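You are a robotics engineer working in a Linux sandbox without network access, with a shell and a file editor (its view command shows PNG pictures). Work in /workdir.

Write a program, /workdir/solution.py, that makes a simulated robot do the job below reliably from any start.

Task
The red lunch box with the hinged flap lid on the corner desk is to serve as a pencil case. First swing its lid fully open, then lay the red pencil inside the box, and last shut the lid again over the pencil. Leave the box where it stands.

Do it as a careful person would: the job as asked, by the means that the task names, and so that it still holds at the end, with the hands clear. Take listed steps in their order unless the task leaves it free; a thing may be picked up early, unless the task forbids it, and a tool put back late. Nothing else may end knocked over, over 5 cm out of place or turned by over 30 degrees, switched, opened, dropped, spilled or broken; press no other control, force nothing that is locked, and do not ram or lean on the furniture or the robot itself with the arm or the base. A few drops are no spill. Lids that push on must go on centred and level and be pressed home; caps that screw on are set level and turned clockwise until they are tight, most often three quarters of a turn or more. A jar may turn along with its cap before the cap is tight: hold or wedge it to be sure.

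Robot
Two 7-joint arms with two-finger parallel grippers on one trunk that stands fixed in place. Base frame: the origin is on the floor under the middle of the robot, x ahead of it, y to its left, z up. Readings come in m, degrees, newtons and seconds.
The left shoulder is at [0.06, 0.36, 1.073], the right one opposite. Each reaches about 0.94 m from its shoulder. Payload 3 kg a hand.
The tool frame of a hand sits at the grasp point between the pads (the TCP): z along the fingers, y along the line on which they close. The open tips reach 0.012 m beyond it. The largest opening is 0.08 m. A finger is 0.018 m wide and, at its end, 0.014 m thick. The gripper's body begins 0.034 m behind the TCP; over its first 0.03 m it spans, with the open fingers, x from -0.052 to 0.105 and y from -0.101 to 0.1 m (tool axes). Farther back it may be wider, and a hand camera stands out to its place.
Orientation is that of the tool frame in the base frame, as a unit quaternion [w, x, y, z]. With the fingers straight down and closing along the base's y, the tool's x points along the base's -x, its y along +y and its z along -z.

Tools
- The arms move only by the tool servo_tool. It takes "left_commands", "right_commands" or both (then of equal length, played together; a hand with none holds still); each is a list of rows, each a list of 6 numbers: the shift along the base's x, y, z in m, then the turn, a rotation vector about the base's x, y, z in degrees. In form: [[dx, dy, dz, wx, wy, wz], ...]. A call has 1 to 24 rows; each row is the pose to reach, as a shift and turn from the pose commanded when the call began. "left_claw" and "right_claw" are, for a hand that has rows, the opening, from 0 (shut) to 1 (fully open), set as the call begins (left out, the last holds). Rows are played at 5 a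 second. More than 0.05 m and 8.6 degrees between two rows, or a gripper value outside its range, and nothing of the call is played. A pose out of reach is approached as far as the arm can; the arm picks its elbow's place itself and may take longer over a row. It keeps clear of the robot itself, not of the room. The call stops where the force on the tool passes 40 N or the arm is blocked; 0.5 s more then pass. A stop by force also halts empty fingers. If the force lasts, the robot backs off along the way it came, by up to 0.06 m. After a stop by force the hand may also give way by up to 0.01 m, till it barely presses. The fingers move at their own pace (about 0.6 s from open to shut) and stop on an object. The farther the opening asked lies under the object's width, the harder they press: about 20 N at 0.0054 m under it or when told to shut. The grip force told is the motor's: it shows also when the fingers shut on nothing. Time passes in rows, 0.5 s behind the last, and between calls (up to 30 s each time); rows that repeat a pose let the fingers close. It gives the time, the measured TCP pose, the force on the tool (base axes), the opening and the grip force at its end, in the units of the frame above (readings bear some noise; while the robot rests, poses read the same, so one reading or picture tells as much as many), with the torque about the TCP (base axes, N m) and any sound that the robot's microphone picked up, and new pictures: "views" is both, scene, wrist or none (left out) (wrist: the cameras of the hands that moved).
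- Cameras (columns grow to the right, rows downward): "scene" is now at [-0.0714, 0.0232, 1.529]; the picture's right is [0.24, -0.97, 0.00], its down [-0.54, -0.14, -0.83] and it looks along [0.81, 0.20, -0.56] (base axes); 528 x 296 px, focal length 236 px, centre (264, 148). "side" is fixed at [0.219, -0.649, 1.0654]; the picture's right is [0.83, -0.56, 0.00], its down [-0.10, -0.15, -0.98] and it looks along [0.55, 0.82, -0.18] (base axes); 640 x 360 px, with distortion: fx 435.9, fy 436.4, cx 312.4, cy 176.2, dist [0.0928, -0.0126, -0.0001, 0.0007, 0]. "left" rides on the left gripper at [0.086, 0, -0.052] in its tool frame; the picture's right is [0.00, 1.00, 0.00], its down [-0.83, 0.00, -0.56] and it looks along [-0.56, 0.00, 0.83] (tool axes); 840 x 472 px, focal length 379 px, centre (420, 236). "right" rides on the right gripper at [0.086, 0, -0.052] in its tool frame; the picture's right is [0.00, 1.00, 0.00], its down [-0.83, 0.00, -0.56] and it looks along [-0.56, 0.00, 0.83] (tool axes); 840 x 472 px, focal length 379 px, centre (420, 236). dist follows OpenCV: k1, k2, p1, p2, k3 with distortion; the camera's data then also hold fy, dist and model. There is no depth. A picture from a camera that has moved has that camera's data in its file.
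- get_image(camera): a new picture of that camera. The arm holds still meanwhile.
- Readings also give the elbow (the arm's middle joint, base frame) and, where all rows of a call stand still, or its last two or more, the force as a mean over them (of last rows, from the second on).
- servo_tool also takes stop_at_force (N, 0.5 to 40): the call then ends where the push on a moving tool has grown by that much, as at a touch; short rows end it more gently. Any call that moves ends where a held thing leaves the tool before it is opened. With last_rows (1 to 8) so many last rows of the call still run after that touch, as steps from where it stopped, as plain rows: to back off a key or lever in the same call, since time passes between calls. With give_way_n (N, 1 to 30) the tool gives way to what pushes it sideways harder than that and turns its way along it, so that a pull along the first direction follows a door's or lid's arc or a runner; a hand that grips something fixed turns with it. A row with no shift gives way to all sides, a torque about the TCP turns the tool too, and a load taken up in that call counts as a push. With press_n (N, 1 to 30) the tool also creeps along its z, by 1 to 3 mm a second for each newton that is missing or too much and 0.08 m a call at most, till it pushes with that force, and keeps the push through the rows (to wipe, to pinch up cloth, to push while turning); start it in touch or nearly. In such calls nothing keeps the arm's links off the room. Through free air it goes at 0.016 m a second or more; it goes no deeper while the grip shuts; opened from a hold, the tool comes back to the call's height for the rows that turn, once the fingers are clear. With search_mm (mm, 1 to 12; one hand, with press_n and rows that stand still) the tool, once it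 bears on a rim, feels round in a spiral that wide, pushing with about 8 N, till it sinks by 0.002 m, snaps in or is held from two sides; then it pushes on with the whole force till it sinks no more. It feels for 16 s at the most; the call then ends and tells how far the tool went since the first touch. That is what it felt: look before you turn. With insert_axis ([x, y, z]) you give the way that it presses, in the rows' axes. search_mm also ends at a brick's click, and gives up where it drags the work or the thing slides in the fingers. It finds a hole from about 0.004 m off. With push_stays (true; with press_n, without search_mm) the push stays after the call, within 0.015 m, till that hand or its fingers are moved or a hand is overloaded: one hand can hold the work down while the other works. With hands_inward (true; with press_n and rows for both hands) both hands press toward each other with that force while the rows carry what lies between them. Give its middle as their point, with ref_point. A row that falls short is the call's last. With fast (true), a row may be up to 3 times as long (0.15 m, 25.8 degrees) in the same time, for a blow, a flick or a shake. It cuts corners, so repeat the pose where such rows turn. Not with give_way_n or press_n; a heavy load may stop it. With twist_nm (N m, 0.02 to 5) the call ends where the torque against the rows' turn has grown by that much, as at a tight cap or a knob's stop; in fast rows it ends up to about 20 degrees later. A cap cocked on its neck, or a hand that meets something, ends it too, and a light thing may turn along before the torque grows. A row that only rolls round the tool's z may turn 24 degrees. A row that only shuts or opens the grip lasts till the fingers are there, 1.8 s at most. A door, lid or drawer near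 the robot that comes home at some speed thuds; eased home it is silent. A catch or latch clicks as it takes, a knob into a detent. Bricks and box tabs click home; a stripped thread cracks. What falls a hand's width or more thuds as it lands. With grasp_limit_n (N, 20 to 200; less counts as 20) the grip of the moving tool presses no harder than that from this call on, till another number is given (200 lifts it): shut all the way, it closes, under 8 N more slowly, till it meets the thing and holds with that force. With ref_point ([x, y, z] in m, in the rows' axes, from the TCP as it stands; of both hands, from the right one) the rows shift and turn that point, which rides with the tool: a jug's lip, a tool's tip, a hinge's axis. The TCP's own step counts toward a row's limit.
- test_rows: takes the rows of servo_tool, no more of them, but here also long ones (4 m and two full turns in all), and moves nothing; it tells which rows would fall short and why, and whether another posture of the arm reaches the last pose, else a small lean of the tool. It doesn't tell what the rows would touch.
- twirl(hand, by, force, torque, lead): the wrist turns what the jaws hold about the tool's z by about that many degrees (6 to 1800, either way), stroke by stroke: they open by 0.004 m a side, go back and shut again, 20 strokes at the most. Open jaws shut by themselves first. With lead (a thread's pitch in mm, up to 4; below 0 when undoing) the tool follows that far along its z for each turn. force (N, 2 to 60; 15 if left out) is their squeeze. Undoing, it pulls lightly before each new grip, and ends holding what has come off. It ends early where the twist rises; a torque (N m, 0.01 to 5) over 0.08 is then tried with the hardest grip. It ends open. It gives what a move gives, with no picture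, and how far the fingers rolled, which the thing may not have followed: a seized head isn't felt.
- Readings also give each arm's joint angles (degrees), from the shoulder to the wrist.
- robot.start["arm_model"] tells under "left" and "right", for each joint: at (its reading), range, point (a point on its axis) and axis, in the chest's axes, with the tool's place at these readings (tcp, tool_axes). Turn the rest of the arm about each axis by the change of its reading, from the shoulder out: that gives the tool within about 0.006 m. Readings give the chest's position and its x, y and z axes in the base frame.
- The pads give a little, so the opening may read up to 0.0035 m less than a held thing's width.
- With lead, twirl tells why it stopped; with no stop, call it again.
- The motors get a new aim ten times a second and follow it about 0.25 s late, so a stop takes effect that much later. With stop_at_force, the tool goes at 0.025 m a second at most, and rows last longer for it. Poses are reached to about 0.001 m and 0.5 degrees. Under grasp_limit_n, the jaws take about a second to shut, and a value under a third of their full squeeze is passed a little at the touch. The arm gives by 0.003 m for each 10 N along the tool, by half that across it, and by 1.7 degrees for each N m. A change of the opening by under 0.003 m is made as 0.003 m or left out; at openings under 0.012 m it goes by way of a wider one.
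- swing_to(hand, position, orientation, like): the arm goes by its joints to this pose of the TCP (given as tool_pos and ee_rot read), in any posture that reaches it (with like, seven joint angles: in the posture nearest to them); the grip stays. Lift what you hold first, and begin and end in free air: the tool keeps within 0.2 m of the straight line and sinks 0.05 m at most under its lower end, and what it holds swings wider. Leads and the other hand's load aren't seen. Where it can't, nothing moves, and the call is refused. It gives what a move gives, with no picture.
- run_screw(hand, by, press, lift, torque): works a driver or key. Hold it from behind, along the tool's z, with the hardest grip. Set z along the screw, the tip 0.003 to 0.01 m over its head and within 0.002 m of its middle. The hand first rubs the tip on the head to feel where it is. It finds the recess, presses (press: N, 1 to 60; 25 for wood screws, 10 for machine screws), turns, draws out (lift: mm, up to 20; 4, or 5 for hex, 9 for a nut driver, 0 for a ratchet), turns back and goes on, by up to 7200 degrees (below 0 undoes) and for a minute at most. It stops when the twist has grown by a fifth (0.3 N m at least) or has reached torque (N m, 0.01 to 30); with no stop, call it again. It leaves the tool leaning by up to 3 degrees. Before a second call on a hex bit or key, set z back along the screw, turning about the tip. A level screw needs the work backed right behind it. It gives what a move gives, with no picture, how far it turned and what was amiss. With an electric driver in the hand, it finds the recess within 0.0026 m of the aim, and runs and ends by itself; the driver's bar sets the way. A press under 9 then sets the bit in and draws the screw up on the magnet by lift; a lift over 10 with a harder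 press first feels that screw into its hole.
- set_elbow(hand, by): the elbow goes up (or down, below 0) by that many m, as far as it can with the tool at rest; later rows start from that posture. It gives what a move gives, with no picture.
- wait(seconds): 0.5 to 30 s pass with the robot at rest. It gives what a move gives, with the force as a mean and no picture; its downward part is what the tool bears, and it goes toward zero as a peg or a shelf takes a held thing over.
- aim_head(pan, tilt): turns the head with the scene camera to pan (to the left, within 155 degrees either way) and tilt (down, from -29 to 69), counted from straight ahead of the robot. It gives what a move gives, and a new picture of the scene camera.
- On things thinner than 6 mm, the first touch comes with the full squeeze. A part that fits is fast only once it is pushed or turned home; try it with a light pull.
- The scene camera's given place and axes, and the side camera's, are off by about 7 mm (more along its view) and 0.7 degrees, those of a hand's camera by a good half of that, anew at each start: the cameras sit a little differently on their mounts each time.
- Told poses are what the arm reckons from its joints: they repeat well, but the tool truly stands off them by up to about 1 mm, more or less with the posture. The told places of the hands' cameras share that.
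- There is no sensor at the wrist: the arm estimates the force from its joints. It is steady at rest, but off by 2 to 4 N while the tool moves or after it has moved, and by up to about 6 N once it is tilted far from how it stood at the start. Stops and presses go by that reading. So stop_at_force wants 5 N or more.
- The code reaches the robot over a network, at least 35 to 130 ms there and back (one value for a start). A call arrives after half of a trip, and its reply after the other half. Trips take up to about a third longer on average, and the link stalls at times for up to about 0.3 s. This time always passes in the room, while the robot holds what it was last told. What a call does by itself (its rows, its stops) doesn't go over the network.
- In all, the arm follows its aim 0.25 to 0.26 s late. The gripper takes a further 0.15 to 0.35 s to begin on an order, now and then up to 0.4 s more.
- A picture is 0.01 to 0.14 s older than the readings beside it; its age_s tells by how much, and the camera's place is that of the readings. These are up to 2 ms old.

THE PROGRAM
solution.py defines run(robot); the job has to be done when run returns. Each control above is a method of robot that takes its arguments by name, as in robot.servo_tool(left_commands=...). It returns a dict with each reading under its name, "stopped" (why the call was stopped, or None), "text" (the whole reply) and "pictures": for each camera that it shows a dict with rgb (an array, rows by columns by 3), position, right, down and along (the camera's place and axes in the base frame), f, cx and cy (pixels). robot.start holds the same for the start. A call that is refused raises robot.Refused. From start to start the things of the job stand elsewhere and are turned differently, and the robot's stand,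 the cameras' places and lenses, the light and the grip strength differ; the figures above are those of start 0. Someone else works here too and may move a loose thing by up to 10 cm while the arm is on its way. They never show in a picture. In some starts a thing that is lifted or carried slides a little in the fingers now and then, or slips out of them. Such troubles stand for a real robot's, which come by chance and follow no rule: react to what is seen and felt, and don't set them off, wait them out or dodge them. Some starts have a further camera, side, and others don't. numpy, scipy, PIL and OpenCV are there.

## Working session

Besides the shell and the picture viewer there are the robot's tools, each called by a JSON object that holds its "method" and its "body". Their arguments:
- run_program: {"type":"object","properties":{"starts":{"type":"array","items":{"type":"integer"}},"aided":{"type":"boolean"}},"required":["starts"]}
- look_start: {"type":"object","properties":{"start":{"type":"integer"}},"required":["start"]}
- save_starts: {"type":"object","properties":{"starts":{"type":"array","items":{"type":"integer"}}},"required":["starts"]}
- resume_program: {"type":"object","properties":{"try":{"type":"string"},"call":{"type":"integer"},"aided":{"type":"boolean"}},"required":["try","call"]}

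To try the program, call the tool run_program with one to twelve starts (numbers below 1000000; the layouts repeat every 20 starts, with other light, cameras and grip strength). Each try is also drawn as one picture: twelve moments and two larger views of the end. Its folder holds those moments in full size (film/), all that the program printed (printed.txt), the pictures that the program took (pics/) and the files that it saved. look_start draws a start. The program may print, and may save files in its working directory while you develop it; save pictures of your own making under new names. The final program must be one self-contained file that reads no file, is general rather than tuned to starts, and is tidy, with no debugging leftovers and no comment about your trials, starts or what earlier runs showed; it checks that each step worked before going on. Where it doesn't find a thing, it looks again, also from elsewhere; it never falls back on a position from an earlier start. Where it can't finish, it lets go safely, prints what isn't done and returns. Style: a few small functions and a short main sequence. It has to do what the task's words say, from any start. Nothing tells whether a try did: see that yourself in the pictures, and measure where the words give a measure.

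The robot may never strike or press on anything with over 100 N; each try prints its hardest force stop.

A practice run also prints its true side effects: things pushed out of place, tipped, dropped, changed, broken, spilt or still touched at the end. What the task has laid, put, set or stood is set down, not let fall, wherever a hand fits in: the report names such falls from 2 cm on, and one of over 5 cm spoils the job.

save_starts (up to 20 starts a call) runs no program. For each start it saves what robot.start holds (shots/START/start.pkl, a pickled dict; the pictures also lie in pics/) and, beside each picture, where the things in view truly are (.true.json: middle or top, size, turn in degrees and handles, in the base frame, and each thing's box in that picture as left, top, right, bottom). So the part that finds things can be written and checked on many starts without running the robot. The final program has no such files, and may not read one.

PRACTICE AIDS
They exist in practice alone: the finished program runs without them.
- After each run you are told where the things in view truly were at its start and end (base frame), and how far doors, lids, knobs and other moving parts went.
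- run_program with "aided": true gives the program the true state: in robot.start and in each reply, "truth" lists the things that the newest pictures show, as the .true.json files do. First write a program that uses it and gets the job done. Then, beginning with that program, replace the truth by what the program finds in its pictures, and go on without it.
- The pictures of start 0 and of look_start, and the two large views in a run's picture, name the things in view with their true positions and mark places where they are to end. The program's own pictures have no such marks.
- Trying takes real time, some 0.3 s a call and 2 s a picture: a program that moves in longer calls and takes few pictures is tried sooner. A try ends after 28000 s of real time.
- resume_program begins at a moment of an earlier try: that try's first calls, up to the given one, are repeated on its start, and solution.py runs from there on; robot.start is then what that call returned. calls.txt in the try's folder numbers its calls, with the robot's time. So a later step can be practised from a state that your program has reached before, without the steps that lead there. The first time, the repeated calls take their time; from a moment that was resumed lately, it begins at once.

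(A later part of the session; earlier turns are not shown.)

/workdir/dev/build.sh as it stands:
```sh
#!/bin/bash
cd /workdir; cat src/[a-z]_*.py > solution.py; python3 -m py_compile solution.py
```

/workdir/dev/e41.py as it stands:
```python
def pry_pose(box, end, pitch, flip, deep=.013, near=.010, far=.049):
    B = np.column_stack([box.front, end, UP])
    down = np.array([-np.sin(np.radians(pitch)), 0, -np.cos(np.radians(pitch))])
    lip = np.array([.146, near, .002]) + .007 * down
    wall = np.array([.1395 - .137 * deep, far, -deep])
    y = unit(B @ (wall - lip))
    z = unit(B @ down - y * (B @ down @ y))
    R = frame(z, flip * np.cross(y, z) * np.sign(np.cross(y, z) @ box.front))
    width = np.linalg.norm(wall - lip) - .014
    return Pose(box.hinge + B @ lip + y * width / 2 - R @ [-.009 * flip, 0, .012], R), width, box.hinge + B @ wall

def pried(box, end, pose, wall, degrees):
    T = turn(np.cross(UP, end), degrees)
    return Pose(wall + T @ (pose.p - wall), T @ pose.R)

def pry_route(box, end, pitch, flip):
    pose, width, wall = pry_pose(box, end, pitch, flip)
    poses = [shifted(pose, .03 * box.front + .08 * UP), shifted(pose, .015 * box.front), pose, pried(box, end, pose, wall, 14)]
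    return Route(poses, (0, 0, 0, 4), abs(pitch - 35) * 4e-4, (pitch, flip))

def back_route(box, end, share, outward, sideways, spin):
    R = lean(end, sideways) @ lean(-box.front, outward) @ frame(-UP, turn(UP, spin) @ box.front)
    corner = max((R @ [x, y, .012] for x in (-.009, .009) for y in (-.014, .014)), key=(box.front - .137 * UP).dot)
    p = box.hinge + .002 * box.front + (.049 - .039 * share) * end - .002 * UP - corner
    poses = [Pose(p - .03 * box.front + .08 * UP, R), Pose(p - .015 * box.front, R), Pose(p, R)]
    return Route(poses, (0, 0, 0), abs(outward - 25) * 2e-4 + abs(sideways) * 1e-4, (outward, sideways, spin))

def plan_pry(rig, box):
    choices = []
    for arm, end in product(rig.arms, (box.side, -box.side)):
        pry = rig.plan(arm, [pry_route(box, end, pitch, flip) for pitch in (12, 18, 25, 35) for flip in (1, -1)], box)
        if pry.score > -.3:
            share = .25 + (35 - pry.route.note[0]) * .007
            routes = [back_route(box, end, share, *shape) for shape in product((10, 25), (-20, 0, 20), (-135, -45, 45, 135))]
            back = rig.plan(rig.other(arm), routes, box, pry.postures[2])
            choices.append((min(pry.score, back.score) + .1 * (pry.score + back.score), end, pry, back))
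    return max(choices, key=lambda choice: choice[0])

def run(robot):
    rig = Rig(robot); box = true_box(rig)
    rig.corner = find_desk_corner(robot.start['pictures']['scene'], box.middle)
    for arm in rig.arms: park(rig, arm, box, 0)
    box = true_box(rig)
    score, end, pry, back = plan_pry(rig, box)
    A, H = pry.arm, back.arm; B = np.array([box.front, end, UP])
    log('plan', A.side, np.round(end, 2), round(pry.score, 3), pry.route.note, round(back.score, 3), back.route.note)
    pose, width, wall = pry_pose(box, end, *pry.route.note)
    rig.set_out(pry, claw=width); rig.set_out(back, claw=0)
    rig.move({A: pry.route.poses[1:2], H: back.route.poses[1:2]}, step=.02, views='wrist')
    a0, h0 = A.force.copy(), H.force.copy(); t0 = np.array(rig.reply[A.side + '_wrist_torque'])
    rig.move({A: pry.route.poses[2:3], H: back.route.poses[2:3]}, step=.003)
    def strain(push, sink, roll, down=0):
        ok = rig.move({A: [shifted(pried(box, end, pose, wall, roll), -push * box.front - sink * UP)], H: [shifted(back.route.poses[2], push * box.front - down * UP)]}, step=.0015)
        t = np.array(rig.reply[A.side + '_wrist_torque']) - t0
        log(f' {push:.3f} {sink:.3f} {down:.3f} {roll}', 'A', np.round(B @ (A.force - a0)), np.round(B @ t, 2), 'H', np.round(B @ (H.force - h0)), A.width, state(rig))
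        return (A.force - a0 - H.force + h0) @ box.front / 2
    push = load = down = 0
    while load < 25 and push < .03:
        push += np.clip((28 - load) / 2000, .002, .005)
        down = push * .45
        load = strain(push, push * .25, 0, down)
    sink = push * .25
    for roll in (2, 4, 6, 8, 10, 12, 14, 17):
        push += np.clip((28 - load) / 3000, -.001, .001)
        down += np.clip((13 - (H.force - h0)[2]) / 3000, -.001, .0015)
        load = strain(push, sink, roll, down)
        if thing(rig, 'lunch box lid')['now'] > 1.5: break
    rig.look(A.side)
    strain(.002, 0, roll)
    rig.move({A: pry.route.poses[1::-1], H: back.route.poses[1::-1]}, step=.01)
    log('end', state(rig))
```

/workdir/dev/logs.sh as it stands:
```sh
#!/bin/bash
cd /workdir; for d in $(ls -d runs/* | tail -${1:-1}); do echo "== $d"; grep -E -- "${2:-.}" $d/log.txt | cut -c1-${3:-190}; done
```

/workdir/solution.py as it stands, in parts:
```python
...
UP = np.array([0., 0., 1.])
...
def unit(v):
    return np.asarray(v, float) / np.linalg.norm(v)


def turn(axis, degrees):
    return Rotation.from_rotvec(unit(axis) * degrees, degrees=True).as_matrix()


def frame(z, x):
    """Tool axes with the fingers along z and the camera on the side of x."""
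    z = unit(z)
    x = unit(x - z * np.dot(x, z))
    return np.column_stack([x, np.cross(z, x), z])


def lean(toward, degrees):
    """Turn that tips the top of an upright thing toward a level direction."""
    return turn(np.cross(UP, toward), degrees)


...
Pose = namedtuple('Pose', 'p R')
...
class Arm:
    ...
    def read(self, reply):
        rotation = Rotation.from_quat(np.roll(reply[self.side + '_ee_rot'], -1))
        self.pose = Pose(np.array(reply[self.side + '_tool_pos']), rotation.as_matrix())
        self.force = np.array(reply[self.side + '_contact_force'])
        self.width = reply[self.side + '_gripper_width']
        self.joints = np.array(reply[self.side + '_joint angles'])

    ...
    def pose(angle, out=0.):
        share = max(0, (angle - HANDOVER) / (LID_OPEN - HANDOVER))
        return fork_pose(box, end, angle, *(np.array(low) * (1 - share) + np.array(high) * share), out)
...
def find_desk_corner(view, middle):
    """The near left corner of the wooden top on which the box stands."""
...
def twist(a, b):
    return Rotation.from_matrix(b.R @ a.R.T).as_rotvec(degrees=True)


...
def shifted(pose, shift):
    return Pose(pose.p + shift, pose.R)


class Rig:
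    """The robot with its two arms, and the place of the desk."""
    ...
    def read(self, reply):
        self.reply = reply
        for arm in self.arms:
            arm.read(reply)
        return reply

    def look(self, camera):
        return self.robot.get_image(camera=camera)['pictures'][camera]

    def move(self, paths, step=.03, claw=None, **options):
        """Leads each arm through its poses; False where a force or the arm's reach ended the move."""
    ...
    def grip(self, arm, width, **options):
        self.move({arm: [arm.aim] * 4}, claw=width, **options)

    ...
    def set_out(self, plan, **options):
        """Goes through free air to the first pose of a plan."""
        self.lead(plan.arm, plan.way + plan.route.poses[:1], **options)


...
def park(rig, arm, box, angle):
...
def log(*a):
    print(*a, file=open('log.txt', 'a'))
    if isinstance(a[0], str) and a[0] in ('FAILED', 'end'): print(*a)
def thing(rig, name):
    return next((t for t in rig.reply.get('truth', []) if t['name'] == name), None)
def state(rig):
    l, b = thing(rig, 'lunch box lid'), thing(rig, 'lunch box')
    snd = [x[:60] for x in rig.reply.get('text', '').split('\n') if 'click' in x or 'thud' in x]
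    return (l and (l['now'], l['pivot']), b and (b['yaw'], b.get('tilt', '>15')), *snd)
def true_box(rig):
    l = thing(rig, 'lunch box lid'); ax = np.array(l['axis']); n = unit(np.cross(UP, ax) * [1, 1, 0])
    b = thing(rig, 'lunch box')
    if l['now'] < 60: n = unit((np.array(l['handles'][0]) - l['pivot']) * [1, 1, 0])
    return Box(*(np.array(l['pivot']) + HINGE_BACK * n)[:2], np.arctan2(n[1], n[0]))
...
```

```bash
cd /workdir; bash dev/logs.sh 3 '^[^p]|plan'
```

```text
== runs/054_start11
plan right [ 0.99  0.11 -0.  ] 0.027 (35, -1) 0.028 (25, 0, -45)
 0.005 0.001 0.002 0 A [ 8. -1. -1.] [ 0.12  0.21 -0.14] H [-6.  1.  2.] 0.0265 ((-0.0, [0.671, -0.048, 0.775]), (6.0, 0))
 0.010 0.003 0.005 0 A [16. -1. -2.] [ 0.01 -0.15 -0.13] H [-14.   2.   5.] 0.0264 ((-0.0, [0.673, -0.048, 0.775]), (6.0, 1))
 0.015 0.004 0.007 0 A [23.  0. -3.] [-0.13 -0.25 -0.12] H [-22.   2.   8.] 0.0264 ((-0.0, [0.675, -0.048, 0.774]), (6.0, 1))
 0.018 0.004 0.008 0 A [28. -2. -3.] [-0.03 -0.19 -0.36] H [-27.   1.   9.] 0.0262 ((-0.0, [0.676, -0.048, 0.775]), (5.0, 1))
 0.018 0.004 0.009 2 A [28. -1. -4.] [-0.1  -0.11 -0.44] H [-29.   1.  10.] 0.0262 ((-0.0, [0.676, -0.048, 0.774]), (5.0, 1))
 0.017 0.004 0.010 4 A [29. -0. -3.] [-0.28 -0.31 -0.33] H [-29.   1.  11.] 0.0262 ((-0.0, [0.676, -0.048, 0.774]), (5.0, 1))
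 0.017 0.004 0.011 6 A [27. -1. -3.] [-0.22 -0.25 -0.46] H [-27.   0.  12.] 0.0264 ((-0.0, [0.676, -0.048, 0.774]), (5.0, 2))
 0.017 0.004 0.011 8 A [28. -1. -3.] [-0.21 -0.15 -0.45] H [-28.  -0.  12.] 0.0264 ((-0.0, [0.676, -0.047, 0.774]), (5.0, 2))
 0.017 0.004 0.011 10 A [27. -2. -3.] [-0.08 -0.2  -0.38] H [-28.   0.  12.] 0.0264 ((-0.0, [0.676, -0.047, 0.774]), (5.0, 3))
 0.018 0.004 0.012 12 A [29. -1. -3.] [-0.13 -0.11 -0.31] H [-28.   1.  12.] 0.0264 ((-0.0, [0.676, -0.047, 0.774]), (5.0, 3))
 0.018 0.004 0.012 14 A [29. -1. -2.] [-0.04 -0.19 -0.24] H [-27.   0.  12.] 0.0264 ((-0.0, [0.676, -0.047, 0.774]), (5.0, 4))
 0.018 0.004 0.012 17 A [29. -2. -3.] [-0.06 -0.09 -0.13] H [-27.   2.  12.] 0.0264 ((0.0, [0.676, -0.047, 0.774]), (6.0, 5))
 0.002 0.000 0.000 17 A [ 2. -1. -1.] [ 0.08  0.05 -0.08] H [-1.  1. -3.] 0.0267 ((0.0, [0.669, -0.049, 0.778]), (8.0, 6))
end ((-0.0, [0.669, -0.048, 0.775]), (7.0, 0))
== runs/054_start13
plan right [-0.98  0.18 -0.  ] 0.025 (35, -1) 0.026 (25, 20, -45)
 0.005 0.001 0.002 0 A [ 9. -1.  2.] [0.13 0.03 0.13] H [-7.  1.  2.] 0.0266 ((-0.0, [0.786, -0.089, 0.775]), (-11.0, 0))
 0.010 0.003 0.005 0 A [15. -0. -0.] [0.5  0.33 0.34] H [-13.   1.   5.] 0.0262 ((-0.0, [0.788, -0.09, 0.775]), (-12.0, 0))
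 0.015 0.004 0.007 0 A [22.  1. -2.] [0.32 0.26 0.5 ] H [-21.   1.   8.] 0.0261 ((-0.0, [0.789, -0.09, 0.775]), (-12.0, 0))
   !! stopped in row 3 (left hand): the force on the tool passed its limit at 40 N (the readings are from after the stop); the commanded pose is now the measured one []
 0.018 0.005 0.008 0 A [ 4. -1.  1.] [0.11 0.07 0.29] H [-2. -2.  1.] 0.0262 ((-0.0, [0.792, -0.093, 0.775]), (-12.0, 0))
 0.023 0.006 0.011 0 A [37.  1. -5.] [0.25 0.44 0.64] H [-36.  -1.  10.] 0.0261 ((-0.0, [0.793, -0.091, 0.775]), (-13.0, 0))
 0.022 0.006 0.012 2 A [36.  0. -5.] [0.33 0.55 0.71] H [-35.  -1.  10.] 0.0261 ((-0.0, [0.793, -0.091, 0.774]), (-13.0, 0))
   !! stopped in row 3 (left hand): the force on the tool passed its limit at 40 N (the readings are from after the stop); the commanded pose is now the measured one []
 0.021 0.006 0.012 4 A [6. 0. 0.] [0.22 0.24 0.14] H [-5. -1.  1.] 0.0262 ((-0.0, [0.793, -0.094, 0.776]), (-13.0, 0))
 0.022 0.006 0.014 6 A [36. -0. -5.] [0.28 0.42 0.71] H [-35.  -2.  16.] 0.0261 ((-0.0, [0.793, -0.092, 0.774]), (-13.0, 1))
   !! stopped in row 3 (left hand): the force on the tool passed its limit at 40 N (the readings are from after the stop); the commanded pose is now the measured one []
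 0.021 0.006 0.013 8 A [ 6. -0. -2.] [ 0.2   0.03 -0.01] H [-6. -0. -0.] 0.0262 ((0.0, [0.794, -0.094, 0.775]), (-13.0, 1))
 0.022 0.006 0.014 10 A [35.  0. -5.] [-0.04  0.56  0.51] H [-35.  -1.  14.] 0.0262 ((0.0, [0.793, -0.092, 0.774]), (-13.0, 2))
 0.021 0.006 0.014 12 A [33.  0. -5.] [0.1  0.22 0.64] H [-33.  -1.  15.] 0.0262 ((0.0, [0.793, -0.092, 0.774]), (-14.0, 3))
 0.020 0.006 0.014 14 A [31. -0. -5.] [0.03 0.5  0.6 ] H [-32.  -2.  12.] 0.0262 ((0.0, [0.793, -0.092, 0.774]), (-14.0, 3))
 0.019 0.006 0.014 17 A [30. -1. -5.] [0.03 0.37 0.43] H [-31.  -2.  12.] 0.0262 ((0.0, [0.792, -0.091, 0.774]), (-14.0, 4))
 0.002 0.000 0.000 17 A [ 7. -1. -4.] [0.21 0.12 0.27] H [-7. -2. -1.] 0.0262 ((0.0, [0.786, -0.09, 0.777]), (-12.0, 6))
end ((-0.0, [0.784, -0.087, 0.775]), (-10.0, 0))
== runs/054_start6
plan left [ 0.25  0.97 -0.  ] 0.019 (25, 1) 0.024 (10, 0, 45)
 0.005 0.001 0.002 0 A [9. 0. 2.] [-0.14  0.01  0.02] H [-9.  0. -0.] 0.0264 ((-0.0, [0.708, -0.132, 0.775]), (-105.0, 0))
 0.010 0.003 0.005 0 A [16.  1. -2.] [-0.04  0.01  0.38] H [-15.  -1.   1.] 0.0264 ((-0.0, [0.707, -0.132, 0.775]), (-106.0, 0))
 0.015 0.004 0.007 0 A [26.  0. -4.] [-0.2   0.07  0.64] H [-25.  -1.   3.] 0.0264 ((-0.0, [0.707, -0.134, 0.775]), (-106.0, 0))
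 0.016 0.004 0.008 2 A [26.  1. -4.] [-0.12  0.34  0.52] H [-25.  -0.   5.] 0.0264 ((-0.0, [0.707, -0.133, 0.775]), (-106.0, 0))
 0.017 0.004 0.010 4 A [28. -0. -4.] [-0.28  0.33  0.45] H [-27.  -2.   6.] 0.0264 ((-0.0, [0.707, -0.134, 0.775]), (-106.0, 0))
 0.017 0.004 0.011 6 A [27. -1. -7.] [-0.19  0.17  0.38] H [-27.  -1.  10.] 0.0264 ((0.0, [0.707, -0.133, 0.775]), (-106.0, 0))
 0.017 0.004 0.012 8 A [28. -2. -9.] [-0.17  0.25  0.38] H [-27.  -2.  11.] 0.0264 ((0.0, [0.707, -0.133, 0.775]), (-106.0, 1))
 0.017 0.004 0.013 10 A [29. -2. -9.] [-0.27  0.07  0.32] H [-29.   0.  10.] 0.0264 ((0.0, [0.707, -0.132, 0.775]), (-107.0, 1))
 0.017 0.004 0.014 12 A [28. -0. -9.] [-0.19  0.27  0.33] H [-28.  -1.  12.] 0.0264 ((0.0, [0.707, -0.133, 0.775]), (-107.0, 1))
 0.017 0.004 0.015 14 A [ 26.  -2. -10.] [-0.21  0.2   0.2 ] H [-28.   0.  11.] 0.0264 ((0.0, [0.707, -0.132, 0.774]), (-107.0, 2))
 0.017 0.004 0.015 17 A [ 29.  -2. -10.] [-0.38  0.23  0.09] H [-29.   1.  13.] 0.0264 ((0.0, [0.706, -0.132, 0.774]), (-107.0, 3))
 0.002 0.000 0.000 17 A [ 3. -0. -3.] [-0.29 -0.03  0.17] H [-3. -2. -1.] 0.0264 ((0.0, [0.705, -0.13, 0.774]), (-108.0, 6))
end ((-0.0, [0.706, -0.13, 0.775]), (-107.0, 0))
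```

```bash
cd /workdir; python3 - <<'EOF'
s=open('dev/e41.py').read()
s=s.replace("deep=.013, near=.010, far=.049","deep=.014, near=.014, far=.049")
s=s.replace("+ .007 * down","+ .0024 / abs(down[0]) * down")
s=s.replace("(.049 - .039 * share) * end - .002 * UP","0 * end - .003 * UP")
s=s.replace("abs(pitch - 35)","abs(pitch - 25)").replace("for pitch in (12, 18, 25, 35)","for pitch in (14, 19, 25)")
a=s.index("    def strain"); b=s.index("    rig.look(A.side)")
s=s[:a]+"""    line = unit(.138 * box.front + .046 * end)
    def strain(push, sink, roll, down=0):
        ok = rig.move({A: [shifted(pried(box, end, pose, wall, roll), -push * line - sink * UP)], H: [shifted(back.route.poses[2], push * line - down * UP)]}, step=.0015)
        t = np.array(rig.reply[A.side + '_wrist_torque']) - t0
        nom = pried(box, end, pose, wall, roll)
        log(f' {push*1e3:.0f} {sink*1e3:.0f} {down*1e3:.0f} {roll}', 'A', np.round(B @ (A.force - a0)), np.round(B @ t, 1), np.round(B @ (A.pose.p - nom.p) * 1e3), np.round(B @ twist(nom, A.pose), 1), 'H', np.round(B @ (H.force - h0)), np.round(B @ (H.pose.p - back.route.poses[2].p) * 1e3), state(rig)[0][0], state(rig)[1])
        return (A.force - a0 - H.force + h0) @ line / 2
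    push = load = down = sink = 0
    while load < 25 and push < .03:
        push += np.clip((28 - load) / 2000, .002, .005)
        down, sink = push * .45, push * .4
        load = strain(push, sink, 0, down)
    for roll in (0, 3, 6, 9, 12, 15, 18, 21):
        push += np.clip((28 - load) / 3000, -.001, .001)
        down += np.clip((12 - (H.force - h0)[2]) / 3000, -.001, .0015)
        sink += np.clip((2 - (A.force - a0)[2]) / 3000, -.001, .001)
        load = strain(push, sink, roll, down)
        if thing(rig, 'lunch box lid')['now'] > 1.5: break
"""+s[b:]
open('dev/e41.py','w').write(s)
EOF
bash dev/build.sh; cat dev/e41.py >> solution.py
```

```text
(no output)
```

{"method": "run_program", "body": {"starts": [6,11,13], "aided": true}}

```text
start 6: the program ran to its end; ended at 51 s after 21 calls; force stops 0; side effects: none; picture: runs/055_start6/film.png
truly, at the start (base frame, m): lunch box lid middle [0.635, -0.111, 0.797], turned to -0.0 degrees (shut 0.0, open 105.0); pencil middle [0.602, 0.185, 0.734], turned 76.0 degrees; circuit sketch middle [0.607, 0.114, 0.73], its own corners [[0.499, 0.132, 0.73], [0.581, 0.008, 0.73], [0.714, 0.096, 0.73], [0.633, 0.22, 0.73]], 100% lying open; mug cover middle [0.865, 0.129, 0.834], turned 0.0 degrees; memory card box middle [0.719, 0.281, 0.741], turned 20.0 degrees; coaster middle [0.719, 0.281, 0.732], turned 0.0 degrees; mug middle [0.847, 0.132, 0.773], turned 170.0 degrees; test wire middle [0.834, 0.134, 0.731]; lunch box middle [0.638, -0.112, 0.752], turned -104.0 degrees; timing sketch middle [0.662, -0.118, 0.73], its own corners [[0.641, -0.271, 0.73], [0.791, -0.202, 0.73], [0.682, 0.034, 0.73], [0.533, -0.035, 0.731]], 100% lying open
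truly, at the end (base frame, m): lunch box lid middle [0.638, -0.099, 0.797], turned to -0.0 degrees (shut 0.0, open 105.0); pencil middle [0.602, 0.185, 0.734], turned 76.0 degrees; timing sketch middle [0.661, -0.118, 0.73], its own corners [[0.64, -0.27, 0.73], [0.79, -0.202, 0.73], [0.682, 0.035, 0.73], [0.532, -0.034, 0.731]], 100% lying open; lunch box middle [0.641, -0.1, 0.752], turned -113.0 degrees; pen middle [0.871, -0.25, 0.734], turned 0.0 degrees; circuit sketch middle [0.607, 0.114, 0.73], its own corners [[0.499, 0.132, 0.73], [0.581, 0.008, 0.73], [0.714, 0.096, 0.73], [0.633, 0.22, 0.73]], 100% lying open; mug cover middle [0.865, 0.129, 0.834], turned 0.0 degrees; mug middle [0.847, 0.132, 0.773], turned 170.0 degrees; test wire middle [0.834, 0.134, 0.731]; fleece wrap middle [0.77, -0.511, 0.79], its own corners [[1.067, -0.591, 0.765], [0.585, -0.237, 0.658], [0.689, -0.497, 0.42], [0.968, -0.633, 0.594]], 17% lying open; memory card box middle [0.719, 0.281, 0.741], turned 20.0 degrees; coaster middle [0.719, 0.281, 0.732], turned 0.0 degrees; office chair seat middle [0.915, -0.426, 0.556], turned to -0.0 degrees (shut 0.0, open 360.0)
truly, parts that move: lunch box lid turns from 0 (shut) to 105 (open) degrees: -0 at the start, -0 to -0 on the way, -0 at the end; office chair seat turns from 0 (shut) to 360 (open) degrees: -0 at the start, -0 to -0 on the way, -0 at the end
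end ((-0.0, [0.706, -0.128, 0.775]), (-113.0, 0))

start 11: the program ran to its end; ended at 55 s after 21 calls; force stops 1, the hardest at 40 N; side effects: none; picture: runs/055_start11/film.png
truly, at the start (base frame, m): lunch box lid middle [0.677, -0.123, 0.797], turned to -0.0 degrees (shut 0.0, open 105.0); pencil middle [0.76, 0.134, 0.734], turned 123.0 degrees; circuit sketch middle [0.657, 0.114, 0.73], its own corners [[0.549, 0.132, 0.73], [0.631, 0.008, 0.73], [0.764, 0.096, 0.73], [0.683, 0.22, 0.73]], 100% lying open; fleece wrap middle [0.82, -0.511, 0.79], its own corners [[1.117, -0.591, 0.765], [0.635, -0.237, 0.658], [0.739, -0.497, 0.42], [1.018, -0.633, 0.594]], 17% lying open; memory card box middle [0.769, 0.281, 0.741], turned 20.0 degrees; lunch box middle [0.677, -0.12, 0.752], turned 6.0 degrees; coaster middle [0.769, 0.281, 0.732], turned 0.0 degrees
truly, at the end (base frame, m): lunch box lid middle [0.67, -0.124, 0.797], turned to -0.0 degrees (shut 0.0, open 105.0); pencil middle [0.76, 0.134, 0.734], turned 123.0 degrees; lunch box middle [0.67, -0.122, 0.752], turned 0.0 degrees; circuit sketch middle [0.657, 0.114, 0.73], its own corners [[0.549, 0.132, 0.73], [0.631, 0.008, 0.73], [0.764, 0.096, 0.73], [0.683, 0.22, 0.73]], 100% lying open; timing sketch middle [0.712, -0.118, 0.73], its own corners [[0.691, -0.27, 0.73], [0.841, -0.202, 0.73], [0.734, 0.035, 0.73], [0.583, -0.033, 0.731]], 100% lying open; pen middle [0.921, -0.25, 0.734], turned 0.0 degrees; test wire middle [0.884, 0.134, 0.731]; mug cover middle [0.915, 0.129, 0.834], turned 0.0 degrees; mug middle [0.897, 0.132, 0.773], turned 170.0 degrees; memory card box middle [0.769, 0.281, 0.741], turned 20.0 degrees; fleece wrap middle [0.82, -0.511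, 0.79], its own corners [[1.117, -0.591, 0.765], [0.635, -0.237, 0.658], [0.739, -0.498, 0.42], [1.018, -0.633, 0.594]], 17% lying open; coaster middle [0.769, 0.281, 0.732], turned 0.0 degrees
truly, parts that move: lunch box lid turns from 0 (shut) to 105 (open) degrees: -0 at the start, -0 to -0 on the way, -0 at the end; office chair seat turns from 0 (shut) to 360 (open) degrees: -0 at the start, -0 to -0 on the way, -0 at the end
end ((-0.0, [0.671, -0.051, 0.775]), (0.0, 0))

start 13: the program ran to its end; ended at 52 s after 21 calls; force stops 0; side effects: none; picture: runs/055_start13/film.png
truly, at the start (base frame, m): lunch box lid middle [0.771, -0.162, 0.797], turned to -0.0 degrees (shut 0.0, open 105.0); pencil middle [0.767, 0.085, 0.734], turned -50.0 degrees; circuit sketch middle [0.707, 0.064, 0.73], its own corners [[0.599, 0.082, 0.73], [0.681, -0.042, 0.73], [0.814, 0.046, 0.73], [0.733, 0.17, 0.731]], 100% lying open; memory card box middle [0.819, 0.231, 0.741], turned 20.0 degrees
truly, at the end (base frame, m): lunch box lid middle [0.758, -0.159, 0.797], turned to -0.0 degrees (shut 0.0, open 105.0); pencil middle [0.767, 0.085, 0.734], turned -50.0 degrees; lunch box middle [0.759, -0.157, 0.752], turned -20.0 degrees; timing sketch middle [0.76, -0.168, 0.73], its own corners [[0.739, -0.32, 0.73], [0.889, -0.252, 0.73], [0.782, -0.015, 0.73], [0.632, -0.083, 0.731]], 100% lying open; circuit sketch middle [0.707, 0.064, 0.73], its own corners [[0.599, 0.082, 0.73], [0.681, -0.042, 0.73], [0.814, 0.046, 0.73], [0.733, 0.17, 0.731]], 100% lying open; mug cover middle [0.965, 0.079, 0.834], turned 0.0 degrees; mug middle [0.947, 0.082, 0.773], turned 170.0 degrees; test wire middle [0.934, 0.084, 0.731]; pen middle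 [0.971, -0.3, 0.734], turned 0.0 degrees; memory card box middle [0.819, 0.231, 0.741], turned 20.0 degrees; coaster middle [0.819, 0.231, 0.732], turned 0.0 degrees; fleece wrap middle [0.87, -0.561, 0.79], its own corners [[1.167, -0.641, 0.765], [0.685, -0.287, 0.658], [0.789, -0.547, 0.42], [1.068, -0.683, 0.594]], 17% lying open
truly, parts that move: lunch box lid turns from 0 (shut) to 105 (open) degrees: -0 at the start, -0 to -0 on the way, -0 at the end; office chair seat turns from 0 (shut) to 360 (open) degrees: -0 at the start, -0 to -0 on the way, -0 at the end
end ((-0.0, [0.783, -0.09, 0.775]), (-20.0, 0))
```

```bash
cd /workdir; bash dev/logs.sh 3 '^[^p]|plan'
```

```text
== runs/055_start11
plan right [-0.99 -0.11  0.  ] 0.023 (25, -1) 0.028 (25, 0, -45)
 5 2 2 0 A [6. 2. 1.] [ 0.3 -0.  -0.3] [-1. -1. -1.] [ 0.   0.2 -0.2] H [-5. -2.  1.] [ 2. -0. -1.] -0.0 (5.0, 0)
 10 4 5 0 A [14.  4.  2.] [ 0.3 -0.  -0.4] [-1. -2. -2.] [ 0.2  0.4 -0.6] H [-13.  -2.   5.] [ 3. -1. -1.] -0.0 (5.0, 0)
   !! stopped in row 4 (left hand): the force on the tool passed its limit at 40 N (the readings are from after the stop); the commanded pose is now the measured one []
 15 6 7 0 A [ 3. -0. -0.] [-0.   0.  -0.3] [ 2. -4. -2.] [ 0.1  0.6 -1.1] H [-6. -2. -2.] [ 2. -3. -3.] -0.0 (3.0, 0)
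 20 8 9 0 A [30.  6. -2.] [ 0.  -0.1 -0.3] [-3. -5. -8.] [ 0.2  0.8 -0.9] H [-29.  -6.   8.] [ 7. -2. -3.] -0.0 (1.0, 0)
 19 9 10 0 A [31.  5. -1.] [-0.1 -0.2 -0.3] [-3. -5. -8.] [ 0.2  0.8 -0.9] H [-28.  -6.   9.] [ 7. -2. -4.] -0.0 (1.0, 0)
 19 10 11 3 A [28.  5. -2.] [ 0.   0.1 -0.2] [ -3.  -5. -10.] [-0.3  0.7 -0.8] H [-27.  -6.  10.] [ 7. -2. -5.] -0.0 (0.0, 0)
 19 11 12 6 A [26.  4. -3.] [-0.1  0.1 -0.1] [ -4.  -4. -11.] [-0.5  0.7 -0.9] H [-28.  -5.  11.] [ 7. -2. -5.] -0.0 (-1.0, 1)
 19 12 13 9 A [27.  4. -3.] [-0.  -0.  -0.3] [ -5.  -4. -13.] [-0.5  1.  -1. ] H [-27.  -5.  10.] [ 7. -2. -6.] -0.0 (-2.0, 3)
 19 13 13 12 A [27.  4. -3.] [-0.1  0.1 -0.2] [ -5.  -4. -14.] [-0.3  0.7 -1. ] H [-28.  -5.  10.] [ 7. -2. -6.] -0.0 (-2.0, 3)
 20 14 14 15 A [27.  4. -3.] [-0.   0.  -0.3] [ -5.  -4. -16.] [-0.5  0.9 -0.9] H [-27.  -5.  11.] [ 7. -2. -7.] -0.0 (-2.0, 3)
 20 15 14 18 A [28.  4. -4.] [ 0.   0.1 -0.2] [ -5.  -4. -16.] [-0.5  0.7 -1.3] H [-28.  -6.  10.] [ 7. -2. -7.] -0.0 (-3.0, 3)
 20 16 14 21 A [27.  6.  2.] [-0.3  0.  -0.5] [ -6.  -3. -15.] [-1.1  0.7 -1. ] H [-29.  -6.  11.] [ 7. -2. -8.] -0.0 (-3.0, 4)
 2 0 0 21 A [ 1.  1. -3.] [ 0.2 -0.  -0.3] [-4. -1. -0.] [ 0.  -0.2  0.2] H [-2. -1. -2.] [4. 2. 0.] 0.0 (-4.0, 6)
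end ((-0.0, [0.671, -0.051, 0.775]), (0.0, 0))
== runs/055_start13
plan right [-0.98  0.18 -0.  ] 0.019 (25, -1) 0.02 (25, 20, -45)
 5 2 2 0 A [8. 3. 4.] [0.2 0.3 0.2] [-2. -2. -0.] [-0.2  0.3  0. ] H [-9. -1.  2.] [ 1. -0.  0.] -0.0 (-11.0, 0)
 10 4 5 0 A [13.  3.  0.] [0.3 0.2 0.2] [-4. -4. -4.] [-0.2  0.4 -0.1] H [-13.  -3.   5.] [ 2. -0. -1.] -0.0 (-13.0, 0)
 15 6 7 0 A [19.  5. -1.] [0.2 0.5 0.2] [-4. -5. -7.] [-0.1  0.8 -0.2] H [-19.  -4.   7.] [ 3. -1. -1.] -0.0 (-14.0, 0)
 19 8 9 0 A [26.  6. -2.] [0.3 0.5 0.3] [-5. -7. -9.] [-0.2  1.  -0.3] H [-25.  -6.   9.] [ 3. -1. -1.] -0.0 (-15.0, 0)
 20 9 10 0 A [27.  6. -2.] [0.3 0.4 0.2] [ -6.  -7. -10.] [-0.2  1.  -0.3] H [-25.  -7.  10.] [ 3. -1. -1.] -0.0 (-16.0, 0)
 20 10 10 3 A [27.  5. -5.] [0.2 0.3 0.5] [ -6.  -7. -12.] [-0.3  0.6 -0.4] H [-25.  -8.   9.] [ 4. -1. -2.] 0.0 (-17.0, 0)
 21 11 11 6 A [27.  3. -4.] [0.1 0.3 0.3] [ -6.  -7. -13.] [-0.2  0.5 -0.8] H [-26.  -5.  10.] [ 4. -1. -2.] 0.0 (-18.0, 1)
 21 12 12 9 A [25.  2. -4.] [0.1 0.4 0.2] [ -6.  -7. -13.] [-0.1  0.6 -0.9] H [-27.  -3.  11.] [ 4. -1. -2.] 0.0 (-18.0, 2)
 22 13 12 12 A [29.  2. -4.] [-0.   0.3  0. ] [ -6.  -8. -15.] [-0.2  0.8 -0.9] H [-29.  -5.  11.] [ 4. -1. -3.] 0.0 (-18.0, 2)
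 22 14 13 15 A [28.  3. -4.] [0.1 0.  0. ] [ -6.  -7. -16.] [-0.3  0.5 -1.3] H [-29.  -4.  12.] [ 5. -1. -3.] 0.0 (-19.0, 2)
 22 15 12 18 A [28.  3. -4.] [-0.   0.3  0.2] [ -6.  -8. -16.] [-0.4  0.5 -1. ] H [-28.  -5.  10.] [ 4. -1. -3.] 0.0 (-19.0, 3)
 22 16 13 21 A [28.  5.  2.] [-0.4  0.2  0.3] [ -6.  -8. -15.] [-1.4  0.5 -1.1] H [-28.  -5.  11.] [ 5. -1. -4.] 0.0 (-19.0, 4)
 2 0 0 21 A [ 1. -0. -2.] [0.3 0.  0.1] [-3. -1.  0.] [-0.3 -0.2 -0. ] H [ 1. -1. -1.] [1. 0. 1.] 0.0 (-22.0, 9)
end ((-0.0, [0.783, -0.09, 0.775]), (-20.0, 0))
== runs/055_start6
plan left [ 0.25  0.97 -0.  ] 0.022 (25, 1) 0.024 (10, 0, 45)
 5 2 2 0 A [9. 3. 2.] [-0.  0.  0.] [-2. -1. -2.] [-0.   0.2  0.2] H [-10.  -2.  -0.] [ 1. -1.  1.] -0.0 (-105.0, 0)
 10 4 5 0 A [14.  3. -2.] [ 0.1 -0.   0.2] [-4. -3. -6.] [-0.   0.6  0. ] H [-15.  -5.   1.] [ 2. -0. -0.] -0.0 (-107.0, 0)
 15 6 7 0 A [23.  4. -3.] [-0.1  0.   0.4] [ -5.  -4. -11.] [-0.   1.2 -0.1] H [-23.  -6.   3.] [ 3. -1.  0.] -0.0 (-109.0, 0)
 17 7 8 0 A [25.  5. -4.] [0.  0.2 0.4] [ -5.  -5. -13.] [-0.1  1.5  0. ] H [-26.  -7.   2.] [ 3. -0.  0.] 0.0 (-110.0, 0)
 18 8 9 0 A [27.  3. -4.] [-0.1  0.1  0.2] [ -6.  -5. -14.] [-0.2  1.2 -0.3] H [-27.  -6.   6.] [ 4.  0. -1.] 0.0 (-111.0, 0)
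 18 9 11 3 A [27.  4. -5.] [-0.   0.   0.2] [ -6.  -6. -15.] [-0.3  1.1 -0.4] H [-27.  -7.   8.] [ 4.  0. -1.] 0.0 (-111.0, 0)
 18 10 12 6 A [27.  4. -7.] [-0.   0.   0.1] [ -6.  -6. -17.] [-0.3  1.1 -0.4] H [-27.  -7.  12.] [ 3.  1. -1.] 0.0 (-111.0, 1)
 18 11 12 9 A [29.  3. -6.] [-0.1  0.   0. ] [ -6.  -7. -17.] [-0.3  1.5 -0.7] H [-27.  -6.  10.] [ 3.  2. -1.] 0.0 (-111.0, 1)
 19 12 13 12 A [30.  3. -4.] [-0.2 -0.1 -0. ] [ -6.  -8. -17.] [-0.4  1.1 -1.1] H [-29.  -3.   8.] [ 3.  2. -1.] -0.0 (-111.0, 1)
 18 13 14 15 A [29.  2. -4.] [-0.5 -0.3 -0.2] [ -5.  -8. -17.] [-1.   0.6 -1.2] H [-27.  -4.  11.] [ 3.  2. -1.] -0.0 (-112.0, 1)
 18 14 14 18 A [30.  2. -3.] [-0.8 -0.4 -0.2] [ -6.  -9. -18.] [-1.3  0.3 -1.4] H [-28.  -4.  11.] [ 3.  2. -1.] -0.0 (-112.0, 1)
 18 15 14 21 A [32.  1. -0.] [-1.2 -0.3 -0.2] [ -5.  -9. -17.] [-2.6 -0.  -1.4] H [-28.  -3.  11.] [ 3.  3. -1.] -0.0 (-113.0, 1)
 2 0 0 21 A [ 2.  1. -2.] [-0.1 -0.3  0.3] [-2. -1. -1.] [-0.1 -0.3  0.1] H [ 1. -2. -0.] [ 2.  1. -0.] 0.0 (-116.0, 9)
end ((-0.0, [0.706, -0.128, 0.775]), (-113.0, 0))
```

```bash
cd /workdir; python3 - <<'EOF'
s=open('dev/e41.py').read()
s=s[:s.index('def run(robot)')]
s+='''
def run(robot):
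    rig = Rig(robot); box = true_box(rig)
    rig.corner = find_desk_corner(robot.start['pictures']['scene'], box.middle)
    for arm in rig.arms: park(rig, arm, box, 0)
    box = true_box(rig)
    score, end, pry, back = plan_pry(rig, box)
    A, H = pry.arm, back.arm; flip = pry.route.note[1]
    rig.set_out(pry, claw=0); rig.set_out(back, claw=0)
    for name, width, yaw, roll, a in (('closed corner', 0, 25, 10, .04), ('open corner', .02, 25, 10, .04), ('open edge', .02, 0, 0, .045), ('closed edge', 0, 0, 0, .045), ('closed corner b', 0, -25, -10, .04), ('flap', 0, 25, 10, .0)):
        box = true_box(rig); end = box.side * np.sign(box.side @ end); B = np.array([box.front, end, UP])
        R = turn(np.cross(end, -box.front), yaw) @ lean(box.front, 38) @ lean(end, roll) @ frame(-UP, flip * box.front)
        c = min((R @ [x, y * (.014 + width / 2), .012] for x in (-.009, .009) for y in (-1, 1)), key=(box.front - .137 * UP - .001 * end).dot)
        P = Pose(box.hinge + B.T @ [.1385, a + .007 * (yaw == 0), -.016] - c, R)
        Q = shifted(back_route(box, end, 0, *back.route.note).poses[2], a * end)
        rig.move({A: [shifted(P, .02 * box.front)], H: [shifted(Q, -.02 * box.front)]}, step=.02); rig.grip(A, width)
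        a0, h0 = A.force.copy(), H.force.copy()
        log(name)
        for push, sink in ((0, 0), (6, 0), (12, 0), (12, 3), (12, 6), (12, 9)):
            rig.move({A: [shifted(P, (-push * box.front - sink * UP) / 1e3)], H: [shifted(Q, (push * box.front - 4 * UP) / 1e3)]}, step=.002)
            if push: log(f' {push} {sink}', 'A', np.round(B @ (A.force - a0)), np.round(B @ (A.pose.p - P.p) * 1e3, 1), 'H', np.round(B @ (H.force - h0)), np.round(B @ (H.pose.p - Q.p) * 1e3, 1), state(rig)[1])
        rig.move({A: [shifted(P, .02 * box.front)], H: [shifted(Q, -.02 * box.front)]}, step=.01)
    rig.move({A: pry.route.poses[:1], H: back.route.poses[:1]})
'''
open('dev/e42.py','w').write(s)
EOF
bash dev/build.sh; cat dev/e42.py >> solution.py
```

```text
(no output)
```

{"method": "run_program", "body": {"starts": [11], "aided": true}}

```text
start 11: the program ran to its end; ended at 101 s after 59 calls; force stops 1, the hardest at 40 N; side effects: none; picture: runs/056_start11/film.png
truly, at the start (base frame, m): lunch box lid middle [0.677, -0.123, 0.797], turned to -0.0 degrees (shut 0.0, open 105.0); pencil middle [0.76, 0.134, 0.734], turned 123.0 degrees; circuit sketch middle [0.657, 0.114, 0.73], its own corners [[0.549, 0.132, 0.73], [0.631, 0.008, 0.73], [0.764, 0.096, 0.73], [0.683, 0.22, 0.73]], 100% lying open; fleece wrap middle [0.82, -0.511, 0.79], its own corners [[1.117, -0.591, 0.765], [0.635, -0.237, 0.658], [0.739, -0.497, 0.42], [1.018, -0.633, 0.594]], 17% lying open; memory card box middle [0.769, 0.281, 0.741], turned 20.0 degrees; lunch box middle [0.677, -0.12, 0.752], turned 6.0 degrees; coaster middle [0.769, 0.281, 0.732], turned 0.0 degrees
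truly, at the end (base frame, m): lunch box lid middle [0.681, -0.108, 0.797], turned to -0.0 degrees (shut 0.0, open 105.0); pencil middle [0.76, 0.134, 0.734], turned 123.0 degrees; lunch box middle [0.681, -0.105, 0.752], turned 6.0 degrees; circuit sketch middle [0.657, 0.114, 0.73], its own corners [[0.549, 0.132, 0.73], [0.631, 0.008, 0.73], [0.764, 0.096, 0.73], [0.683, 0.22, 0.73]], 100% lying open; timing sketch middle [0.712, -0.124, 0.73], its own corners [[0.69, -0.276, 0.73], [0.84, -0.209, 0.73], [0.734, 0.028, 0.73], [0.583, -0.039, 0.73]], 100% lying open; pen middle [0.921, -0.25, 0.734], turned 0.0 degrees; test wire middle [0.884, 0.134, 0.731]; mug cover middle [0.915, 0.129, 0.834], turned 0.0 degrees; mug middle [0.897, 0.132, 0.773], turned 170.0 degrees; memory card box middle [0.769, 0.281, 0.741], turned 20.0 degrees; fleece wrap middle [0.82, -0.512, 0.79], its own corners [[1.117, -0.591, 0.765], [0.635, -0.237, 0.658], [0.74, -0.498, 0.42], [1.018, -0.633, 0.594]], 17% lying open; coaster middle [0.769, 0.281, 0.732], turned 0.0 degrees
truly, parts that move: lunch box lid turns from 0 (shut) to 105 (open) degrees: -0 at the start, -0 to -0 on the way, -0 at the end; office chair seat turns from 0 (shut) to 360 (open) degrees: -0 at the start, -0 to -0 on the way, -0 at the end
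```

```bash
cd /workdir; bash dev/logs.sh 1 '^[^p]|plan'
```

```text
== runs/056_start11
closed corner
 6 0 A [ 8. -2. -2.] [-1.9  0.2  0.3] H [-7. -1.  1.] [ 3.3 -0.9 -3.8] (6.0, 0)
 12 0 A [16.  0.  1.] [-2.6 -0.2  0.6] H [-15.  -2.   2.] [ 5.2 -2.3 -3.6] (5.0, 0)
 12 3 A [15.  2.  6.] [-2.5 -0.1  0.3] H [-15.  -2.   1.] [ 5.2 -2.2 -3.5] (5.0, 0)
 12 6 A [14.  1. 10.] [-2.5 -0.3 -0.3] H [-15.  -2.   2.] [ 5.2 -2.2 -3.4] (5.0, 0)
 12 9 A [16. -0. 11.] [-2.8 -0.1 -3.2] H [-16.  -2.   2.] [ 5.2 -2.2 -3.3] (5.0, 0)
open corner
 6 0 A [ 9. -0. -1.] [-1.5  0.2  0.5] H [-7.  0.  2.] [ 3.  -1.3 -3.7] (6.0, 0)
 12 0 A [17. -1.  1.] [-2.7 -0.   0.7] H [-16.   0.   4.] [ 5.2 -2.3 -3.8] (6.0, 0)
 12 3 A [17. -2.  4.] [-2.6 -0.   0.4] H [-16.  -0.   4.] [ 5.3 -2.2 -3.6] (6.0, 0)
 12 6 A [17. -0. 10.] [-2.7 -0.2 -0.2] H [-16.  -0.   4.] [ 5.3 -2.2 -3.4] (6.0, 0)
 12 9 A [17. -2. 12.] [-3.  -0.2 -3.4] H [-15.  -0.   4.] [ 5.3 -2.2 -3.4] (6.0, 0)
open edge
 6 0 A [10.  0. -2.] [-1.1  0.2 -0.4] H [-9.  0.  1.] [ 2.5 -1.1 -4.1] (7.0, 0)
 12 0 A [19. -1. -3.] [-1.3 -0.6 -0. ] H [-18.   0.   1.] [ 4.1 -2.8 -4. ] (7.0, 0)
 12 3 A [19.  1. -2.] [-1.2 -0.6 -3.4] H [-18.  -0.   1.] [ 4.1 -2.9 -3.9] (7.0, 0)
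 12 6 A [18. -0. -3.] [-1.9 -0.9 -5.8] H [-18.   0.   2.] [ 4.2 -3.  -3.7] (7.0, 0)
 12 9 A [18.  1. -2.] [-2.  -1.1 -8.4] H [-18.  -1.   1.] [ 4.2 -3.  -3.9] (7.0, 0)
closed edge
 6 0 A [11.  2. -3.] [-1.  -0.6  0.3] H [-8.  1.  2.] [ 2.4 -0.6 -4.3] (8.0, 0)
 12 0 A [19.  0. -4.] [-1.3 -1.  -0.1] H [-19.   1.   2.] [ 4.1 -2.4 -4.4] (9.0, 0)
 12 3 A [20.  1. -2.] [-1.1 -0.8 -3.2] H [-20.   2.   5.] [ 4.4 -2.8 -4.5] (9.0, 0)
 12 6 A [19.  2. -2.] [-1.5 -1.  -6.1] H [-19.   2.   4.] [ 4.6 -2.8 -4.3] (9.0, 0)
 12 9 A [19.  1. -2.] [-1.9 -0.3 -9.3] H [-19.   1.   4.] [ 4.9 -2.5 -3.9] (9.0, 0)
closed corner b
 6 0 A [12. -6. -0.] [ 1.6 -3.5  1.6] H [-15.   7.   6.] [ 2.   1.6 -3.4] (18.0, 0)
 12 0 A [18. -8. -1.] [-0.4 -5.5  2.8] H [-23.  10.   6.] [ 5.8  2.3 -3.9] (20.0, 0)
 12 3 A [19. -7.  4.] [-0.7 -5.3  2.3] H [-23.  10.   6.] [ 5.7  2.4 -3.9] (20.0, 0)
 12 6 A [19. -6. 11.] [-0.8 -6.3  0.9] H [-23.  10.   6.] [ 5.8  2.3 -3.9] (21.0, 0)
 12 9 A [18. -7. 14.] [-0.6 -6.9 -0.2] H [-21.   9.   6.] [ 6.   2.3 -4.2] (21.0, 0)
flap
 6 0 A [12.  6.  2.] [-0.3  3.   0.4] H [-10.  -5.  -1.] [ 1.  -6.3 -2.8] (8.0, 0)
 12 0 A [17.  9.  2.] [-2.   4.6  0.7] H [-16.  -8.   1.] [ 3.8 -8.  -2.8] (6.0, 0)
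 12 3 A [17. 10.  6.] [-2.5  4.7  0.1] H [-16.  -8.   1.] [ 3.7 -8.2 -2.8] (6.0, 0)
 12 6 A [18. 10. 10.] [-2.2  4.3 -0.8] H [-17.  -9.   1.] [ 3.7 -8.3 -2.6] (6.0, 0)
   !! stopped in row 2 (right hand): the force on the tool passed its limit at 40 N (the readings are from after the stop); the commanded pose is now the measured one []
 12 9 A [ 3. -0. -0.] [-0.4  4.3 -0.9] H [-3.  0. -1.] [ 2.5 -8.8 -2.7] (5.0, 0)
```

```bash
cd /workdir; python3 - <<'EOF'
s=open('dev/e42.py').read()
a=s.index("    for name, width"); b=s.index("        Q = shifted")
s=s[:a]+'''    for name, width, yaw, pitch, a, pt, at in (('y5', .02, 5, 38, .045, (.024, 0), 0), ('y10', .02, 10, 38, .045, (.024, 0), 0), ('y15', .02, 15, 38, .045, (.024, 0), 0),
            ('inner20', .08, 20, 38, .04, (-.04, 0), 0), ('face on lip', 0, 0, 10, 0, (0, .005), 1), ('outer edge on lip', 0, 12, 10, 0, (.014, .005), 1),
            ('inner edge on lip', .04, 8, 10, 0.01, (-.02, .005), 1), ('body on lip', 0, 0, 5, 0, (0, .022), 1)):
        box = true_box(rig); end = box.side * np.sign(box.side @ end); B = np.array([box.front, end, UP])
        R = turn(np.cross(end, -box.front), yaw) @ lean(box.front, pitch) @ frame(-UP, flip * box.front)
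        c = R @ [-.009 * flip, pt[0] * np.sign(R[:, 1] @ end), .012 - pt[1]]
        P = Pose(box.hinge + B.T @ ([.146, a, .002] if at else [.1375, a, -.016]) - c, R)
'''+s[b:]
s=s.replace("((0, 0), (6, 0), (12, 0), (12, 3), (12, 6), (12, 9))","((0, 0), (11, 0), (11, 4), (11, 8))").replace("step=.002)","step=.0015)").replace("        log(name)\n","").replace("log(f' {push}","log(f'{name} {push}")
open('dev/e42.py','w').write(s)
EOF
bash dev/build.sh; cat dev/e42.py >> solution.py
```

```text
(no output)
```

{"method": "run_program", "body": {"starts": [11], "aided": true}}

```text
start 11: the program ran to its end; ended at 120 s after 61 calls; force stops 0; side effects: none; picture: runs/057_start11/film.png
truly, at the start (base frame, m): lunch box lid middle [0.677, -0.123, 0.797], turned to -0.0 degrees (shut 0.0, open 105.0); pencil middle [0.76, 0.134, 0.734], turned 123.0 degrees; circuit sketch middle [0.657, 0.114, 0.73], its own corners [[0.549, 0.132, 0.73], [0.631, 0.008, 0.73], [0.764, 0.096, 0.73], [0.683, 0.22, 0.73]], 100% lying open; fleece wrap middle [0.82, -0.511, 0.79], its own corners [[1.117, -0.591, 0.765], [0.635, -0.237, 0.658], [0.739, -0.497, 0.42], [1.018, -0.633, 0.594]], 17% lying open; memory card box middle [0.769, 0.281, 0.741], turned 20.0 degrees; lunch box middle [0.677, -0.12, 0.752], turned 6.0 degrees; coaster middle [0.769, 0.281, 0.732], turned 0.0 degrees
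truly, at the end (base frame, m): lunch box lid middle [0.681, -0.11, 0.797], turned to -0.0 degrees (shut 0.0, open 105.0); pencil middle [0.76, 0.134, 0.734], turned 123.0 degrees; lunch box middle [0.68, -0.107, 0.752], turned 9.0 degrees; circuit sketch middle [0.657, 0.114, 0.73], its own corners [[0.549, 0.132, 0.73], [0.631, 0.008, 0.73], [0.764, 0.096, 0.73], [0.683, 0.22, 0.73]], 100% lying open; timing sketch middle [0.713, -0.122, 0.73], its own corners [[0.687, -0.274, 0.73], [0.839, -0.21, 0.73], [0.738, 0.03, 0.73], [0.586, -0.034, 0.731]], 100% lying open; pen middle [0.921, -0.25, 0.734], turned 0.0 degrees; test wire middle [0.884, 0.134, 0.731]; mug cover middle [0.915, 0.129, 0.834], turned 0.0 degrees; mug middle [0.897, 0.132, 0.773], turned 170.0 degrees; memory card box middle [0.769, 0.281, 0.741], turned 20.0 degrees; fleece wrap middle [0.82, -0.512, 0.79], its own corners [[1.117, -0.591, 0.765], [0.635, -0.237, 0.658], [0.739, -0.499, 0.42], [1.018, -0.633, 0.594]], 17% lying open; coaster middle [0.769, 0.281, 0.732], turned 0.0 degrees
truly, parts that move: lunch box lid turns from 0 (shut) to 105 (open) degrees: -0 at the start, -0 to -0 on the way, -0 at the end; office chair seat turns from 0 (shut) to 360 (open) degrees: -0 at the start, -0 to -0 on the way, -0 at the end
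```

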